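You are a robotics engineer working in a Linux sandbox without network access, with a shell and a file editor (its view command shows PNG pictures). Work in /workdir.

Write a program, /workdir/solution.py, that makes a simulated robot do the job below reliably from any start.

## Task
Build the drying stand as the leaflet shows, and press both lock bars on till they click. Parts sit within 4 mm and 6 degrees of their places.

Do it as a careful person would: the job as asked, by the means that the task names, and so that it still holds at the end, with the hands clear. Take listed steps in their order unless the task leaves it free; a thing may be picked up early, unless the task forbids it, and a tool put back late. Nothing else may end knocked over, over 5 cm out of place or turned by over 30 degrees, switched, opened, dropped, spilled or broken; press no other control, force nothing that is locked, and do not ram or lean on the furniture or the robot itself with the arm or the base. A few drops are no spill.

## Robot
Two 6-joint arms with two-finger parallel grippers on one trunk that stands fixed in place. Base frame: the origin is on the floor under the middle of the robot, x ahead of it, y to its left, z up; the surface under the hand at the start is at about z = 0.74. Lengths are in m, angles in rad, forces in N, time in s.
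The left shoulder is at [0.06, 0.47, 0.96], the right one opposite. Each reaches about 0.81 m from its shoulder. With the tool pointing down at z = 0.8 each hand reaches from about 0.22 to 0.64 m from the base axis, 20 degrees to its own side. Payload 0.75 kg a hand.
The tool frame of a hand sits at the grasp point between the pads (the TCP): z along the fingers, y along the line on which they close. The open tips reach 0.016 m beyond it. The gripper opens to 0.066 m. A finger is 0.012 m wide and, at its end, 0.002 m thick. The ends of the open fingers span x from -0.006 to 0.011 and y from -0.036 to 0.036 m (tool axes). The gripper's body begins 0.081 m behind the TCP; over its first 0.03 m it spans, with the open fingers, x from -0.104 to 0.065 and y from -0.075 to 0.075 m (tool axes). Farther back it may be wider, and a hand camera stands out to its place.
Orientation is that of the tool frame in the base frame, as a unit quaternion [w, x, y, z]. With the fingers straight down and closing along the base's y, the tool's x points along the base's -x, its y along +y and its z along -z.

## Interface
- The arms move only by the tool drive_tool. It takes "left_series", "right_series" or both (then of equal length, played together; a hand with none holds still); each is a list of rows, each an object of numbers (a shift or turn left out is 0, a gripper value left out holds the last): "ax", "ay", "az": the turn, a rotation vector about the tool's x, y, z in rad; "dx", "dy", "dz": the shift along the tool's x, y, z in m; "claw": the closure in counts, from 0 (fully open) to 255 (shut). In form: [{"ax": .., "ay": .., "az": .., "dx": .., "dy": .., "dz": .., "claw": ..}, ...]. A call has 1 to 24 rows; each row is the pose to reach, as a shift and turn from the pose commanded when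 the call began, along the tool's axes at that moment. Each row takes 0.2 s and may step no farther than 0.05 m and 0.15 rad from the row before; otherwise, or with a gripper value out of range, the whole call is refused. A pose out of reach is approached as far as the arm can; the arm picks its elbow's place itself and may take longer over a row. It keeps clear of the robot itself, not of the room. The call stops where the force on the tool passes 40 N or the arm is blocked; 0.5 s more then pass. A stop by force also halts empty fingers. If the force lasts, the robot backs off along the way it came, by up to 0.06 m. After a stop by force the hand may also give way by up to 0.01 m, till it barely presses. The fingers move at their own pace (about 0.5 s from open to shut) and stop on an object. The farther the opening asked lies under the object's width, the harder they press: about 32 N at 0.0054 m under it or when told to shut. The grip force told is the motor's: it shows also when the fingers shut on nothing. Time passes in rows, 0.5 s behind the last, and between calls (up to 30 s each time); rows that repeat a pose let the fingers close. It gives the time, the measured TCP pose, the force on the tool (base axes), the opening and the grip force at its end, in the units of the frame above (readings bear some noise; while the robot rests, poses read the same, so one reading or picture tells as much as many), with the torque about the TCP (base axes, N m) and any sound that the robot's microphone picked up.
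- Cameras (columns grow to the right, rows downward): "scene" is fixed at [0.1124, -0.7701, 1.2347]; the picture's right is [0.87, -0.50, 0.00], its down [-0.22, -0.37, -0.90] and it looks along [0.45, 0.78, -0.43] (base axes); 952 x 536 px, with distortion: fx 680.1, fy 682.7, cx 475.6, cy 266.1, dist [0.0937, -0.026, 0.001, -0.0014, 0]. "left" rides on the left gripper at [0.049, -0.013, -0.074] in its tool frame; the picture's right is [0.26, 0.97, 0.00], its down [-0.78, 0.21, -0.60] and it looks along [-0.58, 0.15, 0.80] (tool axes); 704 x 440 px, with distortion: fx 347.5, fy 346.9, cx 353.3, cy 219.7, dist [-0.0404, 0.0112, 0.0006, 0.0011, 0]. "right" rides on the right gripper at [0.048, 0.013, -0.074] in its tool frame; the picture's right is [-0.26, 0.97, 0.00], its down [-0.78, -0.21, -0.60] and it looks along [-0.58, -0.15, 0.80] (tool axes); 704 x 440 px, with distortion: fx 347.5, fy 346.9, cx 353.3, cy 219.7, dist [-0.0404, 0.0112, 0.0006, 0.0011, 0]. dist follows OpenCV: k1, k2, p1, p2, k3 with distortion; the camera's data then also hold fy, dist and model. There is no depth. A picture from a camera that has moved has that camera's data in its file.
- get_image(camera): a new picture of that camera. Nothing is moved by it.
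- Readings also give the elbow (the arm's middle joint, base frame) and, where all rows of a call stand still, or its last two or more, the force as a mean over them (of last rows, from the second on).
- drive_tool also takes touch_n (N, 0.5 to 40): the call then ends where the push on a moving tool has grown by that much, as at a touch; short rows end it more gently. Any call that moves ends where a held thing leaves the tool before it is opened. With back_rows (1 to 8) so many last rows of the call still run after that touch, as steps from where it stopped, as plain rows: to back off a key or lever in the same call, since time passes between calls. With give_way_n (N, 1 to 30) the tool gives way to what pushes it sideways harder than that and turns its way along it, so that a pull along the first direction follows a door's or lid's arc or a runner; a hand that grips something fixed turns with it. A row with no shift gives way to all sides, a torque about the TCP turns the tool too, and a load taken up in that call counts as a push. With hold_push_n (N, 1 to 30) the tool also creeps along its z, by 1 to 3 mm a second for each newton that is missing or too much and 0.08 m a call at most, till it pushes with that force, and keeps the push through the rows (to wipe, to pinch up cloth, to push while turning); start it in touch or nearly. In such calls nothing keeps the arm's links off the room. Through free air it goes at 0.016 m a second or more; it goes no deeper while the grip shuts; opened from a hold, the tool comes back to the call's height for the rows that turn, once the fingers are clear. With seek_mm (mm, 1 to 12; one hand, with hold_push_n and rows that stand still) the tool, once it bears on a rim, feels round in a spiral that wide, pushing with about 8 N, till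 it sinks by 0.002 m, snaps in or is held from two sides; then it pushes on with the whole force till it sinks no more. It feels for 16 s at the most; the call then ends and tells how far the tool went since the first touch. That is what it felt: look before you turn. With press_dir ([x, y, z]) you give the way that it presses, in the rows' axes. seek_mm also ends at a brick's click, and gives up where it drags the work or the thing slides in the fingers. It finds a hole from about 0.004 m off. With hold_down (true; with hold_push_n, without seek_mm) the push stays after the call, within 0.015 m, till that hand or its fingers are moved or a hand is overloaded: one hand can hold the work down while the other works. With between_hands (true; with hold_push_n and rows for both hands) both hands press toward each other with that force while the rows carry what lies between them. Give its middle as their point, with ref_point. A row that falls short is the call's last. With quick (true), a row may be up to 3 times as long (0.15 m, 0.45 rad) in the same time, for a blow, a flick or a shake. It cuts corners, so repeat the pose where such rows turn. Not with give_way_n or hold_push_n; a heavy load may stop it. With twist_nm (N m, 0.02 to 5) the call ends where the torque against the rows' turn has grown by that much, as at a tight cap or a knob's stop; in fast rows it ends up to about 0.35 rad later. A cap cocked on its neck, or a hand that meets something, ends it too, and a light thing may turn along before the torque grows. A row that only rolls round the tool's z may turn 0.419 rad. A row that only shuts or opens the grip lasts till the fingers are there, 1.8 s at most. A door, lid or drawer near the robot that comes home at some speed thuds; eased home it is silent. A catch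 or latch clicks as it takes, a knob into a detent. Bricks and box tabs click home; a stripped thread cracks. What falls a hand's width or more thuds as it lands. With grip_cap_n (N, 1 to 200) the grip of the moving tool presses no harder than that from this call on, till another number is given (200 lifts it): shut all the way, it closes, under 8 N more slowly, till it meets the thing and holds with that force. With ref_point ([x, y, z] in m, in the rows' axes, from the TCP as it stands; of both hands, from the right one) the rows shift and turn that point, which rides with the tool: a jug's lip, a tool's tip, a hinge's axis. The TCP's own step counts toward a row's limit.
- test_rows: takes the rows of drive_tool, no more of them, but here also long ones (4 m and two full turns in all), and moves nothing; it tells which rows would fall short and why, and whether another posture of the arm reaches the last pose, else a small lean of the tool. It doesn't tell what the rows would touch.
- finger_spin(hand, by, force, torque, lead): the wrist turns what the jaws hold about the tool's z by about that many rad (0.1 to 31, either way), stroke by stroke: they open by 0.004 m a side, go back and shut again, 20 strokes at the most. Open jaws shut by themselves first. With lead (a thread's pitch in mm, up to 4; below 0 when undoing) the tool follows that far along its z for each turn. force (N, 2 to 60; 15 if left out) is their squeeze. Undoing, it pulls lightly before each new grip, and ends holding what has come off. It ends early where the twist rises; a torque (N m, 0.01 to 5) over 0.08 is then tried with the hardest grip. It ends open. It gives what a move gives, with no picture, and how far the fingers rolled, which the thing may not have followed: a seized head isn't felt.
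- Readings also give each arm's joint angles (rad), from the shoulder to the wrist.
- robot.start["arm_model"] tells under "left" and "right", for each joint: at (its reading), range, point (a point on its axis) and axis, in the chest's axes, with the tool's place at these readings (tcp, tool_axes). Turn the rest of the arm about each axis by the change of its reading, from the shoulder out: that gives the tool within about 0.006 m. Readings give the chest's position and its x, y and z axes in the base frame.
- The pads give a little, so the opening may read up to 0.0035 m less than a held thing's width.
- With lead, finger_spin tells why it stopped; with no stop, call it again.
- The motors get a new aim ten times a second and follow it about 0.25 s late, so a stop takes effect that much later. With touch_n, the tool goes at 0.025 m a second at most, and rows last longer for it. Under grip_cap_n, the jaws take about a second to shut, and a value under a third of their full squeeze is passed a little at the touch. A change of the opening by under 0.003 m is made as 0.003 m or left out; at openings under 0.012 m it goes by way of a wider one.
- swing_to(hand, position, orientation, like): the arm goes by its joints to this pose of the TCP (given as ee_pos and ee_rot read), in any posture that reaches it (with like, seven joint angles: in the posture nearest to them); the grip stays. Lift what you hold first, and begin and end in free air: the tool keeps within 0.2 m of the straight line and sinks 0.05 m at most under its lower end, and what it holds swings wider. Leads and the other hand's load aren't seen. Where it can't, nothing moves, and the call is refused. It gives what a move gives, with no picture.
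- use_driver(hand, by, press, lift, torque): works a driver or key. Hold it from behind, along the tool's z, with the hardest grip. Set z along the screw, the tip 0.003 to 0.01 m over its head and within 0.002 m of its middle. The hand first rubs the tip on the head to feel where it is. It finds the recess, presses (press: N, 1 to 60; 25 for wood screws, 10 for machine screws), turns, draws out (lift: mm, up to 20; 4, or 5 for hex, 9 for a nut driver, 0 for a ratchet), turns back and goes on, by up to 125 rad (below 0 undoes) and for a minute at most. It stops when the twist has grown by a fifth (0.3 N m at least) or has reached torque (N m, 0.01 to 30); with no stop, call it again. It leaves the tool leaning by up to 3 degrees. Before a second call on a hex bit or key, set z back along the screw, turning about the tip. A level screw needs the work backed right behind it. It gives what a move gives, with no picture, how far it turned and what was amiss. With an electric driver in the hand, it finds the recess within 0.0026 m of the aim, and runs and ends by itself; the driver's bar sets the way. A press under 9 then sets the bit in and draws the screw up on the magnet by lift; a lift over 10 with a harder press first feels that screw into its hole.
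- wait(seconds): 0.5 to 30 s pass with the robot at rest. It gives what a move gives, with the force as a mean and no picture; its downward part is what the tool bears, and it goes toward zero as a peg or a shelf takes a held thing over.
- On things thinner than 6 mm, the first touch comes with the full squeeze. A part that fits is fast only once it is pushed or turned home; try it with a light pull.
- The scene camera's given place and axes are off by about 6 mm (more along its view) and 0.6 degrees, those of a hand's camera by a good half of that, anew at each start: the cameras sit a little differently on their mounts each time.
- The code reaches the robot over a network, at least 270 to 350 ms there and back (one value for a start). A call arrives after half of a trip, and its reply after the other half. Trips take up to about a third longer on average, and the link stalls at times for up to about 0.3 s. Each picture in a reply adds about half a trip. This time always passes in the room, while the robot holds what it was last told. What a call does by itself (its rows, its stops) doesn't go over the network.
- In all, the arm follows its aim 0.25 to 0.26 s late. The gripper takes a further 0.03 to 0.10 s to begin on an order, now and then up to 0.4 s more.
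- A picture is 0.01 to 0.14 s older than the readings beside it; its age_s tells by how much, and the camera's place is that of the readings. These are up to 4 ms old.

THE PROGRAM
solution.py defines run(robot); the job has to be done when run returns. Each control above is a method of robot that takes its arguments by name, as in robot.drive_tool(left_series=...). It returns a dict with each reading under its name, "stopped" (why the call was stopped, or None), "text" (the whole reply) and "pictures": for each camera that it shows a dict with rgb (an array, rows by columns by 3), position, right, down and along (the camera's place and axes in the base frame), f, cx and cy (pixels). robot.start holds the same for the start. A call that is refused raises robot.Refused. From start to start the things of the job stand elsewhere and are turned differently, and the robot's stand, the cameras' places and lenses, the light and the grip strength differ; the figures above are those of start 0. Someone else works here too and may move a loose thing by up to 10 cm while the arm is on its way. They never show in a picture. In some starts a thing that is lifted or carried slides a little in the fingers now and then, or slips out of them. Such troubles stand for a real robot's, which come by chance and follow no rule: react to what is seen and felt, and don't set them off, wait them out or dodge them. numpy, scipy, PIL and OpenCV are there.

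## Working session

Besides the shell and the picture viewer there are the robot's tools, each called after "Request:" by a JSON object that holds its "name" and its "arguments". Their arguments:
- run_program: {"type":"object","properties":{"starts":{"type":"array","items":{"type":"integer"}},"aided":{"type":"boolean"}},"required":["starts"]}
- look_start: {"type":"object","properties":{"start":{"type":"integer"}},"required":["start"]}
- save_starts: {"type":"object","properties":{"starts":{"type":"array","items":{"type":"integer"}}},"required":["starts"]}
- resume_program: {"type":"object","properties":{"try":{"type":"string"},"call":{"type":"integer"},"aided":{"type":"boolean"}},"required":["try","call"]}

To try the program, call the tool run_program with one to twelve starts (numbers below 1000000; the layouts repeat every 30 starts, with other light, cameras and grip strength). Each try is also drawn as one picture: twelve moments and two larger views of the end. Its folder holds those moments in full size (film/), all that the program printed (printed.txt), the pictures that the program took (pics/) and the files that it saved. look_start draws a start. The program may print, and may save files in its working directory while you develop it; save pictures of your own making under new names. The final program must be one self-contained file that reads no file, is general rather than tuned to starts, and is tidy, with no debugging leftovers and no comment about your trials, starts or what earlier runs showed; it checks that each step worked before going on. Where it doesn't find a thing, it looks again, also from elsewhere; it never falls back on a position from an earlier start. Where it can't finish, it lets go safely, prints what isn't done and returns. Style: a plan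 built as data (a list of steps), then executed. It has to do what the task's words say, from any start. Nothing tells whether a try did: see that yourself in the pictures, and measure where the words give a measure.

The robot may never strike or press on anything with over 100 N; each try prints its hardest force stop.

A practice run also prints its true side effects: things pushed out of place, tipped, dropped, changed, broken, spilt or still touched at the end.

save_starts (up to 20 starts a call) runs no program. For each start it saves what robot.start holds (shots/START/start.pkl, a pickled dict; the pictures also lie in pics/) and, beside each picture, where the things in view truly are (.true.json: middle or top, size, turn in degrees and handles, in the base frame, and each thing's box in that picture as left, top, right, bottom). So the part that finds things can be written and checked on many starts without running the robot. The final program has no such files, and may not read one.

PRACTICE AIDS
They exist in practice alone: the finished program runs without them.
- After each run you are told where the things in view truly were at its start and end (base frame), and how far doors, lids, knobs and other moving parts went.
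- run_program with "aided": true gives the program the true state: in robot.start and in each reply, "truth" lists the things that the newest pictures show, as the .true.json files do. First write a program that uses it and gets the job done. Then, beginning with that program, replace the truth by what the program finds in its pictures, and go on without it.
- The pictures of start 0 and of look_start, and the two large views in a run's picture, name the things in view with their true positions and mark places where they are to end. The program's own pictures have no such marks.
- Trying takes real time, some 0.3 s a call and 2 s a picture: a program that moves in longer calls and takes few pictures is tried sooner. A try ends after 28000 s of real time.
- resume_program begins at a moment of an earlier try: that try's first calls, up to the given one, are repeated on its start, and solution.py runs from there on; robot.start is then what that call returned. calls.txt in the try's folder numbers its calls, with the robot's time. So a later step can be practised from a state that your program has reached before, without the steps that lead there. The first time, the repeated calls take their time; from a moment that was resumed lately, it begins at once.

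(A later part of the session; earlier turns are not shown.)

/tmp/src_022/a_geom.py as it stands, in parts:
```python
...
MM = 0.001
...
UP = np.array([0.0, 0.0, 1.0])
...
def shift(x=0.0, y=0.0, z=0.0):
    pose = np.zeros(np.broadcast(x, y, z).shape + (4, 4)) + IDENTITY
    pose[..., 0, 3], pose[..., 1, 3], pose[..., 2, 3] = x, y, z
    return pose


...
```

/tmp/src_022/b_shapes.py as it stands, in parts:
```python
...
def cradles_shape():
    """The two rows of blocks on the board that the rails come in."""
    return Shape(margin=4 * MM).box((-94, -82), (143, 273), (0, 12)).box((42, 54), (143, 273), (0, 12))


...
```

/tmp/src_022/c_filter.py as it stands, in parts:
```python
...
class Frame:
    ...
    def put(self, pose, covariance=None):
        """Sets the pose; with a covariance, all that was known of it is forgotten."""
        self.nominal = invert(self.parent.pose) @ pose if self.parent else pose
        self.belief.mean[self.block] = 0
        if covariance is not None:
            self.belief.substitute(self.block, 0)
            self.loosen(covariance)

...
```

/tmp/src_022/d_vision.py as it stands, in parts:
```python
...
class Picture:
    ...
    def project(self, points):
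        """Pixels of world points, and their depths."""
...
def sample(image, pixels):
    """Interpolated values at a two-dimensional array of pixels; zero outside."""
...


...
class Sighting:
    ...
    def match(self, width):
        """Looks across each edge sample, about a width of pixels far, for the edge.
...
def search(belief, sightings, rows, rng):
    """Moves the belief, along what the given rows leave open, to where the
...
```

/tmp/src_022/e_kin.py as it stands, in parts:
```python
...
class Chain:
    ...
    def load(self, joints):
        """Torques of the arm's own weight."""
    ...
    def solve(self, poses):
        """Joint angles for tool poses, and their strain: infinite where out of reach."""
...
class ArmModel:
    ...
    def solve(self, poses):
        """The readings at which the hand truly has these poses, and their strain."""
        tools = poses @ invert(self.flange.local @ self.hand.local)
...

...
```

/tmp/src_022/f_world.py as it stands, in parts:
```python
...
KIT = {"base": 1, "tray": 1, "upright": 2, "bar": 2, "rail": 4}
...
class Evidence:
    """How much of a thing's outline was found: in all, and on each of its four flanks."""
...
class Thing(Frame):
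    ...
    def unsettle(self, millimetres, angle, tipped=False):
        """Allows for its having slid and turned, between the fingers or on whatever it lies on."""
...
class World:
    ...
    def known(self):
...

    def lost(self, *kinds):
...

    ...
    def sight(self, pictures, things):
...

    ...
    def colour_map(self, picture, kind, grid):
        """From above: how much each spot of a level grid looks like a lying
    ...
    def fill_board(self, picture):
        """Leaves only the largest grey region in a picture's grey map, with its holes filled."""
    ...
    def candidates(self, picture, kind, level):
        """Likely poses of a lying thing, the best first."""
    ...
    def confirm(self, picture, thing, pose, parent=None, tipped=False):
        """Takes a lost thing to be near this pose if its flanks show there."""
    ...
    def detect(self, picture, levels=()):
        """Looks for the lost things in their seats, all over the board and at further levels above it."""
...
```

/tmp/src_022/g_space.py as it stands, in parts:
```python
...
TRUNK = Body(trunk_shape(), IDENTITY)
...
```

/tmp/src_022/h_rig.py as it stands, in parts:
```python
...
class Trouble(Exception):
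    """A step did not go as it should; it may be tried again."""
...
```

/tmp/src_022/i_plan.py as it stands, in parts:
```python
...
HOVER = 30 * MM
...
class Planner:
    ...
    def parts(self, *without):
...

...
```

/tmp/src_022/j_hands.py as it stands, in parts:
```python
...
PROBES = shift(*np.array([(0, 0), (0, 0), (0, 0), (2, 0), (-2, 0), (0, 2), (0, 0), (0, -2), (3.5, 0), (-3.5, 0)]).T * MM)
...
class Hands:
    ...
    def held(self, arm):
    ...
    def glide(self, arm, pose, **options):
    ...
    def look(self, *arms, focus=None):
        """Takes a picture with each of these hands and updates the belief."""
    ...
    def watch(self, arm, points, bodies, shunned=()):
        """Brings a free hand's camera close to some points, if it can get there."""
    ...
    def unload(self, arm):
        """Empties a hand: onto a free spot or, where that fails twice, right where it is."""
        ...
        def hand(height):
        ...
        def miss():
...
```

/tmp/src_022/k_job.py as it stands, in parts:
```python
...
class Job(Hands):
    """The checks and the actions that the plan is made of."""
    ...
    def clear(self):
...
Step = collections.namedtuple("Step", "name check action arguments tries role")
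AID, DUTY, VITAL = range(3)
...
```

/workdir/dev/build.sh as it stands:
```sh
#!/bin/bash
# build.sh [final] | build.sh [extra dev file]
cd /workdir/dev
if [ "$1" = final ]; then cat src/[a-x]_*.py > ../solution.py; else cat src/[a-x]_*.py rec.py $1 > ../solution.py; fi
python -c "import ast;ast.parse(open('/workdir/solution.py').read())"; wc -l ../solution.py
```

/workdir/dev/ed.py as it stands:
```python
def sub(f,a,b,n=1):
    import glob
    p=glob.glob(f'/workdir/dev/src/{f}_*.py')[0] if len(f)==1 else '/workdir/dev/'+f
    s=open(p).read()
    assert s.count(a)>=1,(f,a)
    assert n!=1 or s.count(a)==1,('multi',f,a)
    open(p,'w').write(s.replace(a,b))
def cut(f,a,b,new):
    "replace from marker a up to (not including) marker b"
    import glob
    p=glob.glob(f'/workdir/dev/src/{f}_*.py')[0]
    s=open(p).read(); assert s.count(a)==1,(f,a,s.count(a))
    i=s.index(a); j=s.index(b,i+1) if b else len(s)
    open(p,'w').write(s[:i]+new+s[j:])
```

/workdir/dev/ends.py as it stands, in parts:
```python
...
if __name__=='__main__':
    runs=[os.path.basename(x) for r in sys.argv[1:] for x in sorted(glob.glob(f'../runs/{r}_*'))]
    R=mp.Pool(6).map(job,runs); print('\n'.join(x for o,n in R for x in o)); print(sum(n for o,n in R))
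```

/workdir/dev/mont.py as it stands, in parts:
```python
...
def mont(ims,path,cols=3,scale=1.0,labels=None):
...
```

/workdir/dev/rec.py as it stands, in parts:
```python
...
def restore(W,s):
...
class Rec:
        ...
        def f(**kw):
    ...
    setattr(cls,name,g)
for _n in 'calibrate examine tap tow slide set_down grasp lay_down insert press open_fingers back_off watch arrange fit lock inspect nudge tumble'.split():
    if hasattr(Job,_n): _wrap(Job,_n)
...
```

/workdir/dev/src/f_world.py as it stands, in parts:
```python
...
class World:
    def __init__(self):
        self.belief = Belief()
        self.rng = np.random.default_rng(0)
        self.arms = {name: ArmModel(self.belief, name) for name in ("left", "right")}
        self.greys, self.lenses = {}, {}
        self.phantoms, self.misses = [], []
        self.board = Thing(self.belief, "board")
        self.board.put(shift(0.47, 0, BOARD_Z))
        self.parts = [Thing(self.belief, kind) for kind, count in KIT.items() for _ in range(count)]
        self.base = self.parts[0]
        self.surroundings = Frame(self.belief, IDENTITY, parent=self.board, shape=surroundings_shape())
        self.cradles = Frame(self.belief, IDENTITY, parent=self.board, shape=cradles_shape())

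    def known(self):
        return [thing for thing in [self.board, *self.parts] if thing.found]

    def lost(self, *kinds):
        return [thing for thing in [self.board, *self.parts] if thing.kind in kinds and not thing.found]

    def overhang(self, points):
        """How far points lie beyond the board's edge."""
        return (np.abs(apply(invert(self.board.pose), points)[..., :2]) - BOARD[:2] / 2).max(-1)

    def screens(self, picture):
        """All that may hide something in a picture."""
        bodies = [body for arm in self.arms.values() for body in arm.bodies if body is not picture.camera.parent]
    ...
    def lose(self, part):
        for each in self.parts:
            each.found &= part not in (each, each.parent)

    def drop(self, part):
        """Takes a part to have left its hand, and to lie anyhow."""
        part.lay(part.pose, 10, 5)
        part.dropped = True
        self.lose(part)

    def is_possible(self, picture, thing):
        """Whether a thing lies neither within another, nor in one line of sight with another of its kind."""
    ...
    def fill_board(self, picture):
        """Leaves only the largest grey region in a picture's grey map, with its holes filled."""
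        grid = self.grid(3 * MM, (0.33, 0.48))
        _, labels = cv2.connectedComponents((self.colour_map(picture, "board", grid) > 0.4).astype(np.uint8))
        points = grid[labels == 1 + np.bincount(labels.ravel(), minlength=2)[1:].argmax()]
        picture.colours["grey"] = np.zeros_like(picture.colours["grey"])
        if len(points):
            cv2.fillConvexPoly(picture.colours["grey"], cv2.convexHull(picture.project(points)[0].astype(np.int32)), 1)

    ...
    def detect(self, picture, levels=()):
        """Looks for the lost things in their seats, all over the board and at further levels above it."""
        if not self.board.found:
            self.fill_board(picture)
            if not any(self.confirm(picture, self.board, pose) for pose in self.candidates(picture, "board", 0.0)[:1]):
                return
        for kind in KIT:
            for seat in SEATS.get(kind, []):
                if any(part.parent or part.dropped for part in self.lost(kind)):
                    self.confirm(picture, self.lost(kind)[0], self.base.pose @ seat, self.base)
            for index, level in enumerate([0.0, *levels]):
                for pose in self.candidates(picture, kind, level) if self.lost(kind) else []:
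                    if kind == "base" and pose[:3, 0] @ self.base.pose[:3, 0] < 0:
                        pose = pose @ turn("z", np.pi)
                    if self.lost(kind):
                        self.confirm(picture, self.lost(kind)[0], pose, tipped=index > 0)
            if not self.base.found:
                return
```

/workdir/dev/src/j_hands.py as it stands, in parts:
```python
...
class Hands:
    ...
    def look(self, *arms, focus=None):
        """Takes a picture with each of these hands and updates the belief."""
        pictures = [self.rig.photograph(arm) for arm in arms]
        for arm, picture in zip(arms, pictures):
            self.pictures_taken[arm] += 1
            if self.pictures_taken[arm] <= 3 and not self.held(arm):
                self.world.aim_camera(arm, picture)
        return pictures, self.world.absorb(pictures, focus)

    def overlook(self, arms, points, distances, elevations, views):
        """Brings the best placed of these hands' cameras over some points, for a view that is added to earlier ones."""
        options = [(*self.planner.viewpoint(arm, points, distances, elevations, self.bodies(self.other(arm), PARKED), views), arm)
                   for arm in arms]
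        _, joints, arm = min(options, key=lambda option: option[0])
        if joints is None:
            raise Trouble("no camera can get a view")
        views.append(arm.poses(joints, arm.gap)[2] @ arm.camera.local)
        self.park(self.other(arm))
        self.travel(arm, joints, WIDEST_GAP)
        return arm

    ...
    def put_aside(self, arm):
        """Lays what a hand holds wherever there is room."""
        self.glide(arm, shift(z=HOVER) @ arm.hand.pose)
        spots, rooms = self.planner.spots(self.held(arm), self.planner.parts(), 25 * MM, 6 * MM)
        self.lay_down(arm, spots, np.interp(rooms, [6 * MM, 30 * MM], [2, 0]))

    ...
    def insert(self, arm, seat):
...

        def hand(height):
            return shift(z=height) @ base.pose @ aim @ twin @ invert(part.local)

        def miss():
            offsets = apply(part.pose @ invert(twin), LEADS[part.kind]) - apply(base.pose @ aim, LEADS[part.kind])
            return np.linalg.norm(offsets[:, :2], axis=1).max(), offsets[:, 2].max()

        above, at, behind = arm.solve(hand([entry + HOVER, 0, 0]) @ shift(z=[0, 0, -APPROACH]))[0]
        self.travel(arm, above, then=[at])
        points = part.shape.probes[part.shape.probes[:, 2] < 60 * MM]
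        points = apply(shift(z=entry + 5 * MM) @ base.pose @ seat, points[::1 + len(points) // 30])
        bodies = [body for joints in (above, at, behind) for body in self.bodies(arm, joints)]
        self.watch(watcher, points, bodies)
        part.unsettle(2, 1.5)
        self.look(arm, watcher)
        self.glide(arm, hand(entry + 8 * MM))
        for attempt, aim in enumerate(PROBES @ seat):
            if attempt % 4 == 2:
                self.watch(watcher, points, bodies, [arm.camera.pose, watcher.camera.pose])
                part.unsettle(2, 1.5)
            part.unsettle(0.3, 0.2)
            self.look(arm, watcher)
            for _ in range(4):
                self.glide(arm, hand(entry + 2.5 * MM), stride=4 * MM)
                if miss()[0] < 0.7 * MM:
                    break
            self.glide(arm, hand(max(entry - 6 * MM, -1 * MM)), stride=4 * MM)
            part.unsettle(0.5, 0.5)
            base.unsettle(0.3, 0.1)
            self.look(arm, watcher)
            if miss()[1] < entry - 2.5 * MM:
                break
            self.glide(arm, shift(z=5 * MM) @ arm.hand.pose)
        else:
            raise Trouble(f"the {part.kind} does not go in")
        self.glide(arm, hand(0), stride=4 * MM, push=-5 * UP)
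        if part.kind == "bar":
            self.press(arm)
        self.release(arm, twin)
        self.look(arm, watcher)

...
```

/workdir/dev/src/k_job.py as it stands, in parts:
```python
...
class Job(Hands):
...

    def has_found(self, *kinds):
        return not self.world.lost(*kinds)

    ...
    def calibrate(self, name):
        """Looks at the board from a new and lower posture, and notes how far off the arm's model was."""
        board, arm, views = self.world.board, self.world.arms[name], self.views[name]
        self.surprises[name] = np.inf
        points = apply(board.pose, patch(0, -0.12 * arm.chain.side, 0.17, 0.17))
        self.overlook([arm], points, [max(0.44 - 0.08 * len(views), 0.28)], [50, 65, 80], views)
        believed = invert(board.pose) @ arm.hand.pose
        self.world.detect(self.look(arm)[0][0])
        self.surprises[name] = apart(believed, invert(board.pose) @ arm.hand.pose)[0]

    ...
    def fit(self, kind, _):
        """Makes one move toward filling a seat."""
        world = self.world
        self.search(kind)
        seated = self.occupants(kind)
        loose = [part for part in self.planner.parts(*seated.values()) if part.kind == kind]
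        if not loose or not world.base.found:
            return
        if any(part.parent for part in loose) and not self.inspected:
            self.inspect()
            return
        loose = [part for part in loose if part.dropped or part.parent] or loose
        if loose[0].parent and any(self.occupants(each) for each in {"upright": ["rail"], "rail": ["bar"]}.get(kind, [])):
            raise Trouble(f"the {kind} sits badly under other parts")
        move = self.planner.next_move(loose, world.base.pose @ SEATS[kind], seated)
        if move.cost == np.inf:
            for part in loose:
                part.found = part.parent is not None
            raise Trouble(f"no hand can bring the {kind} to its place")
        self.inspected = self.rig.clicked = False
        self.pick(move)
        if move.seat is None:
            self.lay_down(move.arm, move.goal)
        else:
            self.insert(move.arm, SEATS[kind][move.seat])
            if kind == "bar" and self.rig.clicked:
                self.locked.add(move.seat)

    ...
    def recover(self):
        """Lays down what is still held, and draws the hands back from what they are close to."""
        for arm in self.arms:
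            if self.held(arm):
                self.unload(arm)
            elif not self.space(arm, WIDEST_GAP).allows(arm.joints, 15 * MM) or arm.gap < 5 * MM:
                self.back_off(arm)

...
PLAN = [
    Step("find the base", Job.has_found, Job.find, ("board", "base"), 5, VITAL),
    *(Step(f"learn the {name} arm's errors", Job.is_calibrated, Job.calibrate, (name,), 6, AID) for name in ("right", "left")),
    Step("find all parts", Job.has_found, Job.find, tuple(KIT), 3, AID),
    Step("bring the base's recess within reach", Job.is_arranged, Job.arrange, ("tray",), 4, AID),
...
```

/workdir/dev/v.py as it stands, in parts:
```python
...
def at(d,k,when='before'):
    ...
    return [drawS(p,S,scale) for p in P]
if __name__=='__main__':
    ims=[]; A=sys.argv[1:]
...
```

View /workdir/runs/022_start167/film.png

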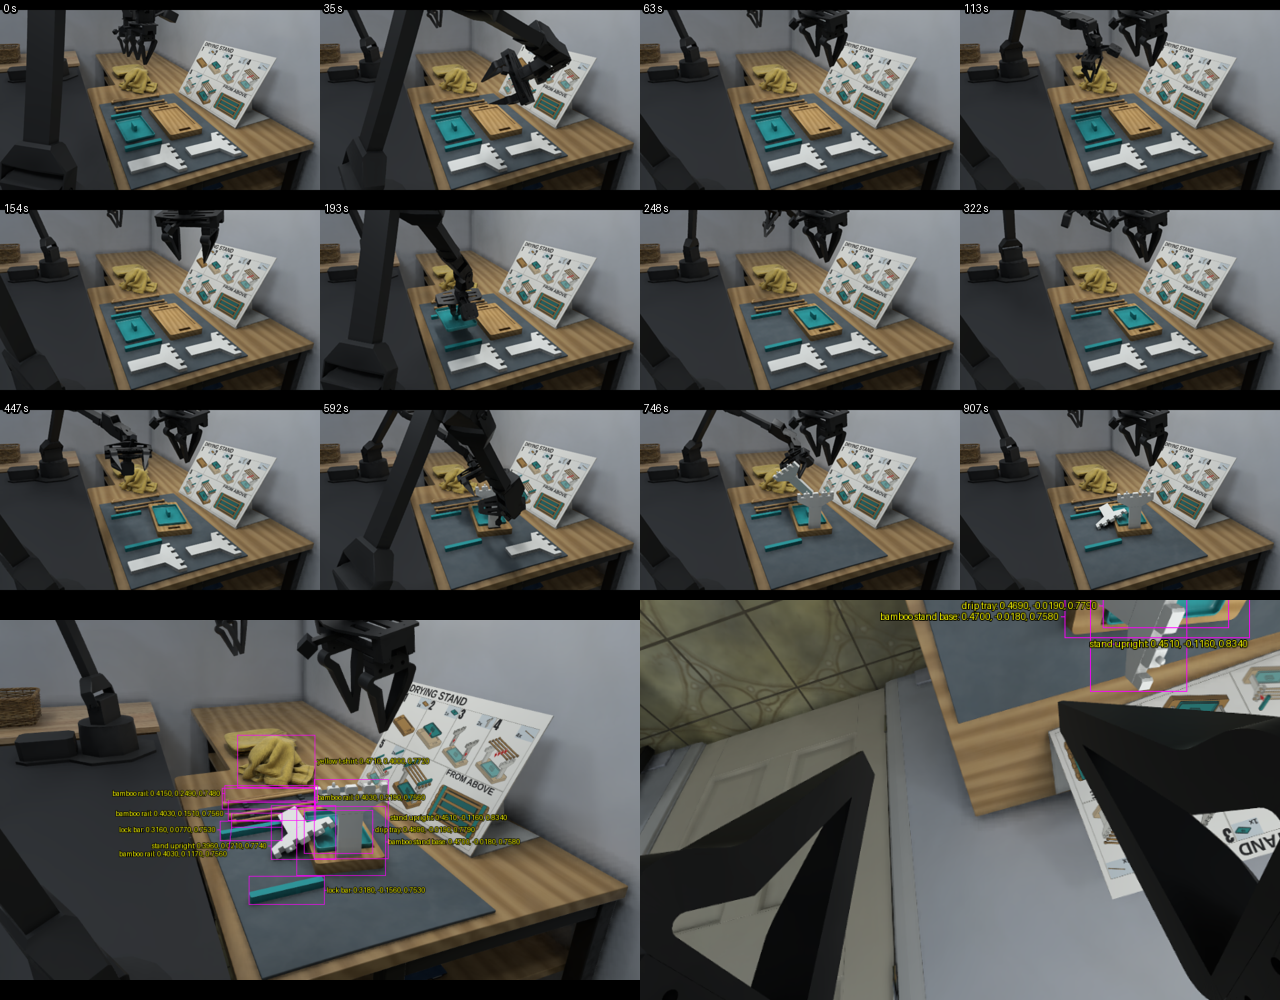

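```bash
cd /workdir/dev; cat > cal.py <<'E'
from v import *
import multiprocessing as mp
def job(nm):
    d=load(nm); out=[]
    for L in range(2,10):
        W,P,_=at(d,L,'after')
        S=W.sight(P,W.known())
        for s in S: s.match(1.2)
        b=Evidence(S,W.board); f=np.concatenate([[]]+[s.found for s in S if s.thing is not W.board])
        out.append('%s b%.2f/%.2f p%.2f'%(d['looks'][L]['arms'][0][0],b.share,b.shares[b.counts>25].min(initial=1),f.mean() if len(f) else 1))
    return nm[:3]+nm[9:]+' '+' | '.join(out).replace('0.','.')
if __name__=='__main__':
    runs=[os.path.basename(x) for r in sys.argv[1:] for x in sorted(glob.glob(f'../runs/{r}_*'))]
    print('\n'.join(mp.Pool(2).map(job,runs)))
E
python cal.py 020 021 022; python - <<'E'
from v import *
ims=[]
for nm in ['022_start171','022_start167','022_start170','022_start162','022_start163','022_start173']:
    d=load(nm); W,P,_=at(d,1,'after'); p=P[0]
    grid=W.grid(3*MM,(0.33,0.48)); m=W.colour_map(p,'board',grid)
    top=sample(p.rgb,p.project(grid)[0]); top[m>0.4]=top[m>0.4]*[1,2,1]
    ims.append(np.clip(top,0,255).astype(np.uint8))
mont(ims,'m0.png',3,1.6)
E
```

```text
020122 r b.84/.81 p.78 | r b.83/.77 p.78 | r b.82/.76 p.77 | l b.85/.84 p.81 | l b.85/.82 p.80 | l b.86/.82 p.83 | r b.87/.87 p.83 | r b.88/.88 p.87
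020124 r b.84/.83 p.74 | r b.83/.76 p.78 | r b.83/.81 p.74 | l b.86/.86 p.81 | l b.88/.86 p.84 | l b.87/.86 p.86 | l b.88/.88 p.86 | l b.88/.88 p.86
020127 r b.82/.74 p.77 | r b.84/.78 p.71 | r b.88/.87 p.75 | l b.85/.82 p.76 | l b.85/.80 p.82 | l b.80/.67 p.81 | r b.87/.87 p.70 | r b.87/.87 p.73
020128 r b.00/1.00 p1.00 | r b.84/.83 p.80 | r b.81/.73 p.81 | r b.84/.82 p.76 | l b.86/.83 p.82 | l b.86/.84 p.81 | l b.88/.88 p.87 | l b.86/.84 p.83
020130 r b.82/.81 p.81 | r b.87/.86 p.81 | r b.86/.86 p.74 | r b.83/.82 p.72 | l b.75/.49 p.78 | l b.72/.43 p.77 | l b.80/.74 p.80 | r b.75/.75 p.83
020131 r b.79/.58 p.83 | r b.85/.83 p.80 | r b.82/.82 p.78 | l b.86/.83 p.80 | l b.83/.81 p.82 | l b.85/.82 p.84 | l b.71/.63 p.75 | l b.00/1.00 p.79
020133 r b.00/1.00 p1.00 | r b.80/.73 p.77 | r b.75/.49 p.71 | r b.81/.76 p.80 | l b.81/.77 p.76 | l b.80/.71 p.82 | l b.85/.81 p.80 | l b.84/.84 p.84
020134 r b.85/.84 p.77 | r b.85/.84 p.80 | r b.85/.83 p.75 | l b.83/.75 p.82 | l b.88/.86 p.81 | l b.82/.73 p.83 | r b.87/.87 p.70 | r b.87/.87 p.74
020138 r b.83/.77 p.79 | r b.85/.78 p.80 | r b.79/.72 p.73 | l b.84/.81 p.81 | l b.88/.87 p.84 | l b.85/.84 p.82 | r b.87/.87 p.82 | r b.88/.88 p.85
020143 r b.82/.81 p.78 | r b.84/.83 p.79 | r b.84/.75 p.79 | r b.86/.86 p.78 | l b.77/.62 p.81 | l b.86/.85 p.83 | l b.86/.86 p.82 | r b.86/.86 p.68
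020145 r b.79/.56 p.79 | r b.85/.84 p.84 | r b.75/.70 p.80 | l b.82/.78 p.77 | l b.85/.80 p.81 | l b.85/.83 p.85 | l b.88/.88 p.86 | l b.88/.88 p.85
020149 r b.53/.04 p1.00 | r b.28/.02 p.81 | r b.64/.04 p.81 | r b.49/.27 p.76 | r b.70/.12 p.82 | r b.60/.17 p.77 | r b.50/.02 p.76 | l b.48/.06 p.79
021150 r b.85/.84 p.81 | r b.83/.73 p.79 | r b.82/.77 p.74 | l b.86/.83 p.80 | l b.85/.84 p.83 | l b.83/.82 p.80 | r b.84/.84 p.79 | r b.88/.88 p.80
021151 r b.83/.85 p.79 | r b.85/.83 p.76 | r b.85/.78 p.77 | l b.84/.83 p.81 | l b.87/.86 p.85 | l b.86/.84 p.83 | l b.84/.82 p.82 | r b.88/.88 p.79
021152 r b.84/.80 p.77 | r b.87/.86 p.81 | r b.86/.86 p.80 | l b.83/.77 p.82 | l b.86/.84 p.82 | l b.86/.86 p.83 | r b.87/.87 p.79 | r b.88/.88 p.82
021153 r b.85/.84 p.82 | r b.84/.83 p.77 | r b.81/.74 p.73 | l b.81/.79 p.78 | l b.73/.59 p.82 | l b.83/.80 p.78 | r b.87/.87 p.78 | r b.87/.87 p.80
021154 r b.78/.56 p.80 | r b.85/.83 p.79 | r b.78/.46 p.75 | l b.86/.86 p.81 | l b.84/.76 p.82 | l b.85/.84 p.84 | l b.88/.88 p.87 | l b.89/.89 p.87
021155 r b.83/.83 p.76 | r b.84/.77 p.77 | r b.85/.83 p.72 | l b.82/.81 p.82 | l b.83/.81 p.81 | l b.85/.84 p.83 | r b.87/.87 p.81 | r b.88/.88 p.85
021156 r b.85/.81 p.76 | r b.83/.71 p.72 | r b.82/.81 p.76 | l b.87/.84 p.80 | l b.85/.82 p.81 | l b.86/.82 p.83 | r b.84/.80 p.81 | r b.84/.81 p.81
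021157 r b.83/.81 p.76 | r b.87/.86 p.80 | r b.85/.64 p.77 | r b.86/.86 p.74 | l b.86/.84 p.80 | l b.86/.85 p.81 | l b.86/.86 p.82 | r b.88/.88 p.70
021158 r b.81/.53 p.80 | r b.88/.87 p.79 | r b.82/.76 p.77 | l b.86/.83 p.77 | l b.87/.82 p.83 | l b.88/.88 p.85 | l b.88/.88 p.86 | l b.89/.89 p.86
021159 r b.84/.82 p.80 | r b.84/.80 p.74 | r b.78/.61 p.74 | l b.82/.73 p.82 | l b.84/.83 p.83 | l b.85/.81 p.80 | r b.88/.88 p.76 | r b.88/.88 p.86
021160 r b.85/.84 p.76 | r b.86/.86 p.82 | r b.85/.84 p.81 | r b.85/.80 p.73 | l b.79/.52 p.81 | l b.85/.83 p.78 | l b.83/.74 p.83 | r b.86/.86 p.82
021161 r b.85/.78 p.80 | r b.87/.87 p.81 | r b.85/.85 p.78 | l b.76/.72 p.79 | l b.77/.67 p.81 | l b.79/.84 p.81 | l b.82/.80 p.80 | l b.72/1.00 p.72
022162 r b.84/.81 p.85 | r b.85/.84 p.80 | r b.85/.84 p.81 | l b.80/.68 p.79 | l b.87/.86 p.80 | l b.86/.86 p.83 | r b.86/.86 p.80 | r b.86/.86 p.86
022163 r b.84/.79 p.77 | r b.86/.85 p.79 | r b.76/.72 p.81 | l b.84/.81 p.79 | l b.82/.80 p.83 | l b.83/.81 p.79 | l b.86/.83 p.80 | l b.88/.88 p.86
022164 r b.83/.80 p.76 | r b.85/.83 p.78 | r b.86/.85 p.77 | l b.84/.78 p.81 | l b.84/.79 p.83 | l b.86/.85 p.84 | r b.86/.86 p.69 | r b.85/.85 p.73
022165 r b.85/.82 p.83 | r b.82/.78 p.76 | r b.85/.81 p.81 | l b.88/.83 p.81 | l b.85/.84 p.85 | l b.87/.87 p.85 | r b.85/.85 p.72 | r b.87/.87 p.75
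022166 r b.82/.76 p.79 | r b.83/.84 p.78 | r b.84/.80 p.75 | l b.86/.84 p.81 | l b.84/.84 p.83 | l b.87/.87 p.84 | l b.87/.86 p.78 | r b.87/.87 p.82
022167 r b.79/.57 p1.00 | r b.74/.56 p.87 | r b.57/.01 p.81 | r b.73/.46 p.84 | l b.43/.04 p.86 | l b.37/.03 p.79 | l b.42/.04 p.49 | l b.44/.13 p.64
022168 r b.00/1.00 p1.00 | r b.84/.81 p.84 | r b.84/.80 p.81 | r b.77/.70 p.77 | l b.87/.84 p.82 | l b.86/.78 p.83 | l b.81/.78 p.85 | r b.88/.88 p.85
022169 r b.86/.84 p.83 | r b.87/.85 p.82 | r b.87/.85 p.83 | l b.86/.85 p.81 | l b.85/.82 p.84 | l b.87/.86 p.86 | r b.87/.87 p.75 | r b.88/.88 p.84
022170 r b.84/.81 p.78 | r b.88/.86 p.79 | r b.86/.82 p.75 | l b.84/.77 p.81 | l b.85/.84 p.81 | l b.87/.88 p.82 | r b.87/.87 p.77 | r b.88/.89 p.73
022171 r b.75/.57 p1.00 | r b.77/.59 p.81 | r b.49/.03 p.82 | r b.66/.14 p.77 | l b.48/.02 p.82 | l b.13/.00 p.70 | l b.71/.68 p.80 | l b.40/.06 p.54
022172 r b.85/.84 p.76 | r b.83/.79 p.79 | r b.85/.84 p.81 | l b.86/.85 p.75 | l b.79/.65 p.80 | l b.84/.76 p.81 | r b.87/.87 p.81 | r b.89/.89 p.86
022173 l b.00/1.00 p1.00 | r b.83/.77 p.80 | r b.86/.84 p.81 | r b.88/.87 p.79 | l b.87/.86 p.82 | l b.84/.82 p.81 | l b.85/.82 p.82 | r b.86/.86 p.72
```

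View /workdir/dev/m0.png

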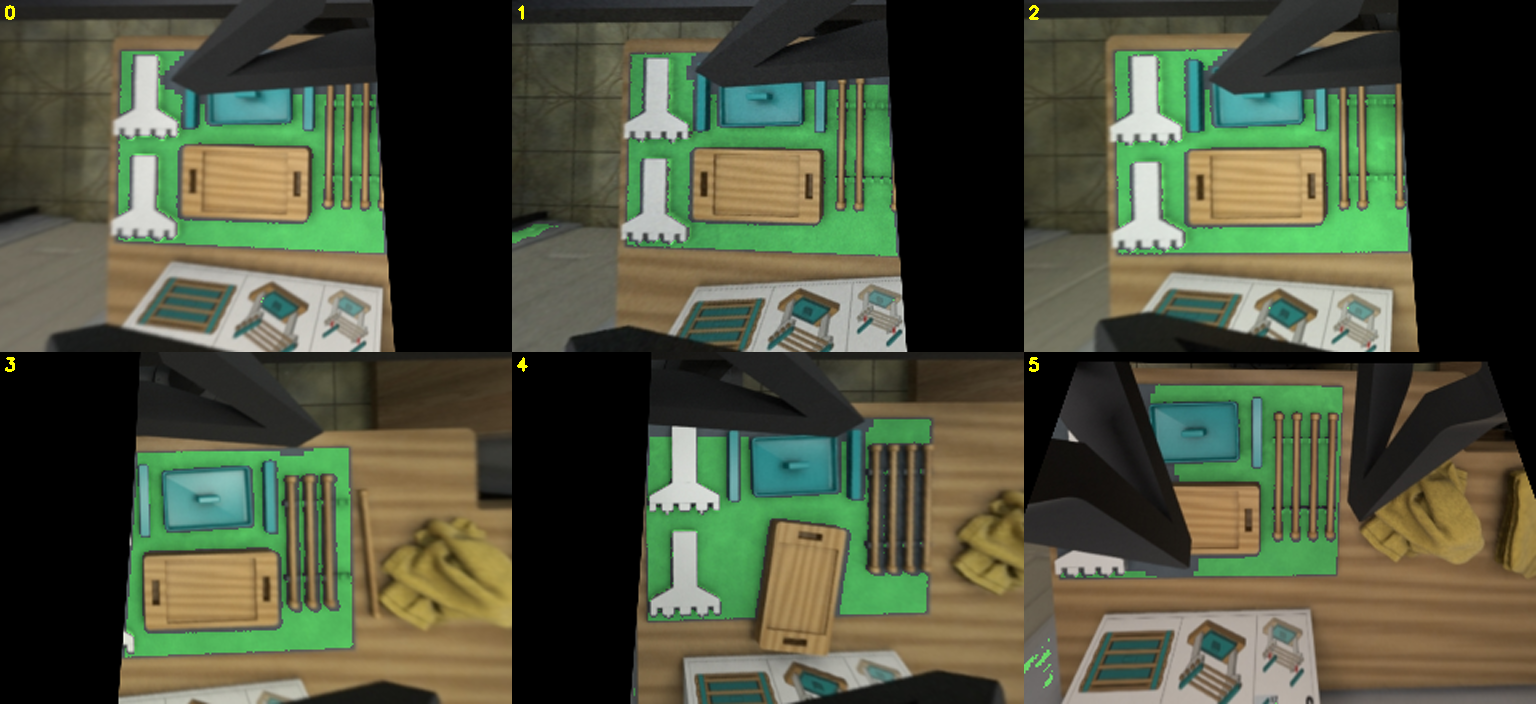

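```bash
cd /workdir/dev; for d in ../runs/01[58]_* ../runs/02[012]_*; do grep -B1 ' open_fingers\| press ' $d/events.txt | grep 'glide err' | grep -o '[a-z]*\[[-0-9. ]*|' | tr '[|' '  ' | awk -v d=${d#*start} '{if ($2*$2<100 && $3*$3<100 && ($4>1.5||$4<-3.5)) print d,$0}'; done | tr '\n' ';'; echo; grep -c 'LOST:base' ../runs/01[58]_*/events.txt ../runs/02[012]_*/events.txt | sed 's/.*start//;s/.events.txt//' | tr '\n' ' '
```

```text
100 rai -1.8 -0.5 5.2 ;115 rai -0.9 -0.4 3.0 ;126 upr 0.2 -0.1 2.1 ;163 bar -0.5 -0.7 1.7 ;167 upr -1.6 2.0 -4.3 ;167 upr 4.1 -0.4 7.6 ;167 upr -1.8 -4.9 11.3 ;171 upr 3.9 -0.9 10.8 ;171 upr 1.2 3.4 -8.1 ;
100:2 101:2 102:2 103:3 104:2 107:2 108:5 110:2 115:3 119:2 90:2 96:2 120:2 121:2 123:2 125:3 126:3 132:2 136:3 139:2 142:2 144:2 146:2 147:2 122:2 124:2 127:2 128:3 130:2 131:2 133:3 134:2 138:2 143:2 145:2 149:3 150:2 151:2 152:2 153:2 154:2 155:2 156:2 157:2 158:2 159:2 160:2 161:2 162:2 163:2 164:2 165:2 166:2 167:36 168:3 169:2 170:2 171:22 172:2 173:3 
```

```bash
cd /workdir/dev; python - <<'E'
from ed import *
sub('f','''shape=cradles_shape())

''','''shape=cradles_shape())
        self.first_belief = self.belief.state
        self.shaken = False

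    def forget(self):
        """Gives up all that was learnt of the arms, and takes all things to be lost."""
        for thing in [self.board, *self.parts]:
            thing.put(thing.pose)
            thing.found = False
        self.belief.state = self.first_belief
        self.shaken = False
        self.phantoms.clear()

''')
sub('f','''        return [thing for thing in [self.board, *self.parts] if thing.kind in kinds and not thing.found]
''','''        """The things of these kinds that are not found; those that were on the stand come last."""
        things = [thing for thing in [self.board, *self.parts] if thing.kind in kinds and not thing.found]
        return sorted(things, key=lambda thing: thing.parent is self.base)
''')
sub('f','''            each.found &= part not in (each, each.parent)
''','''            each.found &= part not in (each, each.parent)
        self.shaken |= part is self.base

    def agrees(self, sightings):
        """Whether all flanks of the board that are in view, and the parts on the whole, were found."""
        board = Evidence(sightings, self.board)
        found = np.concatenate([np.ones(20), *(sighting.found for sighting in sightings if sighting.thing is not self.board)])
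        return board.shares[board.counts > 25].min(initial=1) > 0.25 and found.mean() > 0.6
''')
sub('f','''        """Leaves only the largest grey region in a picture's grey map, with its holes filled."""
        grid = self.grid(3 * MM, (0.33, 0.48))
        _, labels = cv2.connectedComponents((self.colour_map(picture, "board", grid) > 0.4).astype(np.uint8))
''','''        """Leaves only the largest cluster of grey regions in a picture's grey map, with its gaps filled."""
        grid = self.grid(3 * MM, (0.33, 0.48))
        grey = cv2.morphologyEx((self.colour_map(picture, "board", grid) > 0.4).astype(np.uint8), cv2.MORPH_OPEN, np.ones((3, 3)))
        labels = cv2.connectedComponents(cv2.dilate(grey, np.ones((9, 9))))[1] * grey
''')
sub('f','''self.confirm(picture, self.lost(kind)[0], self.base.pose @ seat, self.base)''','''self.confirm(picture, self.lost(kind)[-1], self.base.pose @ seat, self.base)''')
sub('i','''        world = self.world
        return [TRUNK, world.surroundings, world.board, world.cradles, *self.parts(*without)]
''','''        """All that is in the way, with the lost parts of the stand where they were last."""
        world = self.world
        unseen = [part for part in world.lost(*KIT) if world.base in (part, part.parent)]
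        return [TRUNK, world.surroundings, world.board, world.cradles, *unseen, *self.parts(*without)]
''')
sub('j','''"""Brings the best placed of these hands' cameras over some points''','''"""Brings the best placed of these free hands' cameras over some points''')
sub('j','''                   for arm in arms]
''','''                   for arm in arms if not self.held(arm)]
''')
sub('j','''        above, at, behind = arm.solve(hand(''','''        def look():
            self.look(arm, watcher)
            if not base.found:
                raise Trouble("the base is not where it was")

        above, at, behind = arm.solve(hand(''')
cut('j','''        self.look(arm, watcher)
        self.glide(arm, hand(entry + 8 * MM))''','''        if part.kind == "bar":
            self.press''','''        look()
        self.glide(arm, hand(entry + 8 * MM))
        for attempt, aim in enumerate(PROBES @ seat):
            if attempt % 4 == 2:
                self.watch(watcher, points, bodies, [arm.camera.pose, watcher.camera.pose])
                part.unsettle(2, 1.5)
            part.unsettle(0.3, 0.2)
            look()
            for _ in range(4):
                self.glide(arm, hand(entry + 2.5 * MM), stride=4 * MM)
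                if miss()[0] < 0.7 * MM:
                    break
            self.glide(arm, hand(max(entry - 6 * MM, -1 * MM)), stride=4 * MM)
            part.unsettle(0.5, 0.5)
            base.unsettle(0.3, 0.1)
            look()
            if miss()[1] < entry - 2.5 * MM:
                self.glide(arm, hand(0), stride=4 * MM, push=-5 * UP)
                if miss()[1] < max(entry / 2.5, 5 * MM):
                    break
            self.glide(arm, shift(z=5 * MM + max(entry - miss()[1], 0)) @ arm.hand.pose, stride=4 * MM)
        else:
            raise Trouble(f"the {part.kind} does not go in")
''')
sub('k','''    def has_found(self''','''    def is_sound(self):
        return not self.world.shaken

    def start_afresh(self):
        self.clear()
        self.world.forget()
        self.pictures_taken.clear()
        for name in self.world.arms:
            self.views[name].clear()

    def has_found(self''')
sub('k','''        self.world.detect(self.look(arm)[0][0])
        self.surprises[name]''','''        pictures, sightings = self.look(arm)
        self.world.shaken |= len(views) > 6 or not self.world.agrees(sightings)
        self.world.detect(pictures[0])
        self.surprises[name]''')
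sub('k','''            if self.held(arm):
                self.unload(arm)''','''            if self.held(arm):
                self.unload(arm)''')
sub('j','''        self.glide(arm, shift(z=HOVER) @ arm.hand.pose)
        spots,''','''        self.glide(arm, shift(z=HOVER) @ arm.hand.pose)
        self.search("base")
        spots,''')
sub('k','''    Step("find the base", Job.has_found, Job.find, ("board", "base"), 5, VITAL),''','''    Step("start afresh if the pictures belie what is believed", Job.is_sound, Job.start_afresh, (), 4, AID),
    Step("find the base", Job.has_found, Job.find, ("board", "base"), 10, VITAL),''')
sub('k','(name,), 6, AID)','(name,), 20, AID)')
sub('k','tuple(KIT), 3, AID)','tuple(KIT), 4, AID)')
sub('rec.py',"'calibrate examine","'calibrate clear examine")
E
./build.sh; cat > bd.py <<'E'
from v import *
import multiprocessing as mp
def job(nm):
    d=load(nm); out=[]
    Wend=restore(World(),d['end'])
    for L in range(1,4):
        W=restore(World(),d['looks'][L]['before'])
        if W.board.found: break
        W,P,_=at(d,L,'after'); W.fill_board(P[0]); c=W.candidates(P[0],'board',0.0)[:1]
        ok=any(W.confirm(P[0],W.board,p) for p in c)
        out.append(str(((W.board.pose-Wend.board.pose)[:2,3]*1e3).round().astype(int)) if ok else 'no')
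    return nm[9:]+' '+' '.join(out)
if __name__=='__main__':
    runs=[os.path.basename(x) for r in sys.argv[1:] for x in sorted(glob.glob(f'../runs/{r}_*'))]
    print('; '.join(mp.Pool(2).map(job,runs)))
E
python bd.py 018 020 021 022
```

```text
2526 ../solution.py
120 [-110   47]; 121 [-6  0]; 123 [-5  3]; 125 no [-4  6]; 126 no [-2  3]; 132 [-5 -3]; 136 no [-3  3]; 139 [-5  4]; 142 [-7 -3]; 144 [-1  2]; 146 [-3  4]; 147 [4 3]; 122 [4 6]; 124 [3 0]; 127 [-3  8]; 128 [ -5 -24] [-4 -1]; 130 [-4 -1]; 131 [ 1 -9]; 133 no [-11  -7]; 134 [-3  5]; 138 [3 3]; 143 [-4  3]; 145 [-4 -2]; 149 no; 150 no; 151 [ 0 -2]; 152 [1 3]; 153 [-10   4]; 154 [9 4]; 155 [-3  5]; 156 [-1  3]; 157 [-15   7]; 158 [-6 -4]; 159 [-14  -9]; 160 [-5  4]; 161 [ 2 -4]; 162 [-4 -1]; 163 [-10 -10]; 164 [-6  3]; 165 [-1  2]; 166 [-2 -8]; 167 [ -7 -18]; 168 no [-1  1]; 169 no; 170 [-3 10]; 171 no; 172 [-5 -2]; 173 no [ 1 11]
```

```bash
cd /workdir/dev && ls && wc -l src/* && cat bd.py && cat build.sh
```

```text
ac.py
all.txt
bd.py
bm.py
build.sh
c1.py
c2.py
c3.py
cal.py
d1.py
d2.py
data
det.py
dist.py
drift.py
drv0.py
dry.py
dryall.sh
dt.py
e1.py
e2.py
e3.py
ed.py
ends.py
ev.py
evs.sh
f1.py
f2.py
f3.py
f4.py
fg.py
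fg2.py
fr.py
g1.py
hb.py
hist.py
inn.py
kin0.py
leaf.png
lib.py
m0.png
m1.png
m2.png
m3.png
m4.png
mem.py
mkres.py
mont.py
mv.py
o1.txt
o2.txt
p1.py
plot.py
probe.py
rc.py
rec.py
ref.py
rep.sh
rl.py
rl2.py
rl3.py
src
t.py
top.py
tops.py
tw.py
v.png
v.py
v0.py
v1.py
why.py
x1.py
z.py
z0.png
   133 src/a_geom.py
   259 src/b_shapes.py
    92 src/c_filter.py
   228 src/d_vision.py
   168 src/e_kin.py
   374 src/f_world.py
    97 src/g_space.py
   115 src/h_rig.py
   396 src/i_plan.py
   355 src/j_hands.py
   214 src/k_job.py
  2431 total
from v import *
import multiprocessing as mp
def job(nm):
    d=load(nm); out=[]
    Wend=restore(World(),d['end'])
    for L in range(1,4):
        W=restore(World(),d['looks'][L]['before'])
        if W.board.found: break
        W,P,_=at(d,L,'after'); W.fill_board(P[0]); c=W.candidates(P[0],'board',0.0)[:1]
        ok=any(W.confirm(P[0],W.board,p) for p in c)
        out.append(str(((W.board.pose-Wend.board.pose)[:2,3]*1e3).round().astype(int)) if ok else 'no')
    return nm[9:]+' '+' '.join(out)
if __name__=='__main__':
    runs=[os.path.basename(x) for r in sys.argv[1:] for x in sorted(glob.glob(f'../runs/{r}_*'))]
    print('; '.join(mp.Pool(2).map(job,runs)))
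#!/bin/bash
# build.sh [final] | build.sh [extra dev file]
cd /workdir/dev
if [ "$1" = final ]; then cat src/[a-x]_*.py > ../solution.py; else cat src/[a-x]_*.py rec.py $1 > ../solution.py; fi
python -c "import ast;ast.parse(open('/workdir/solution.py').read())"; wc -l ../solution.py
```

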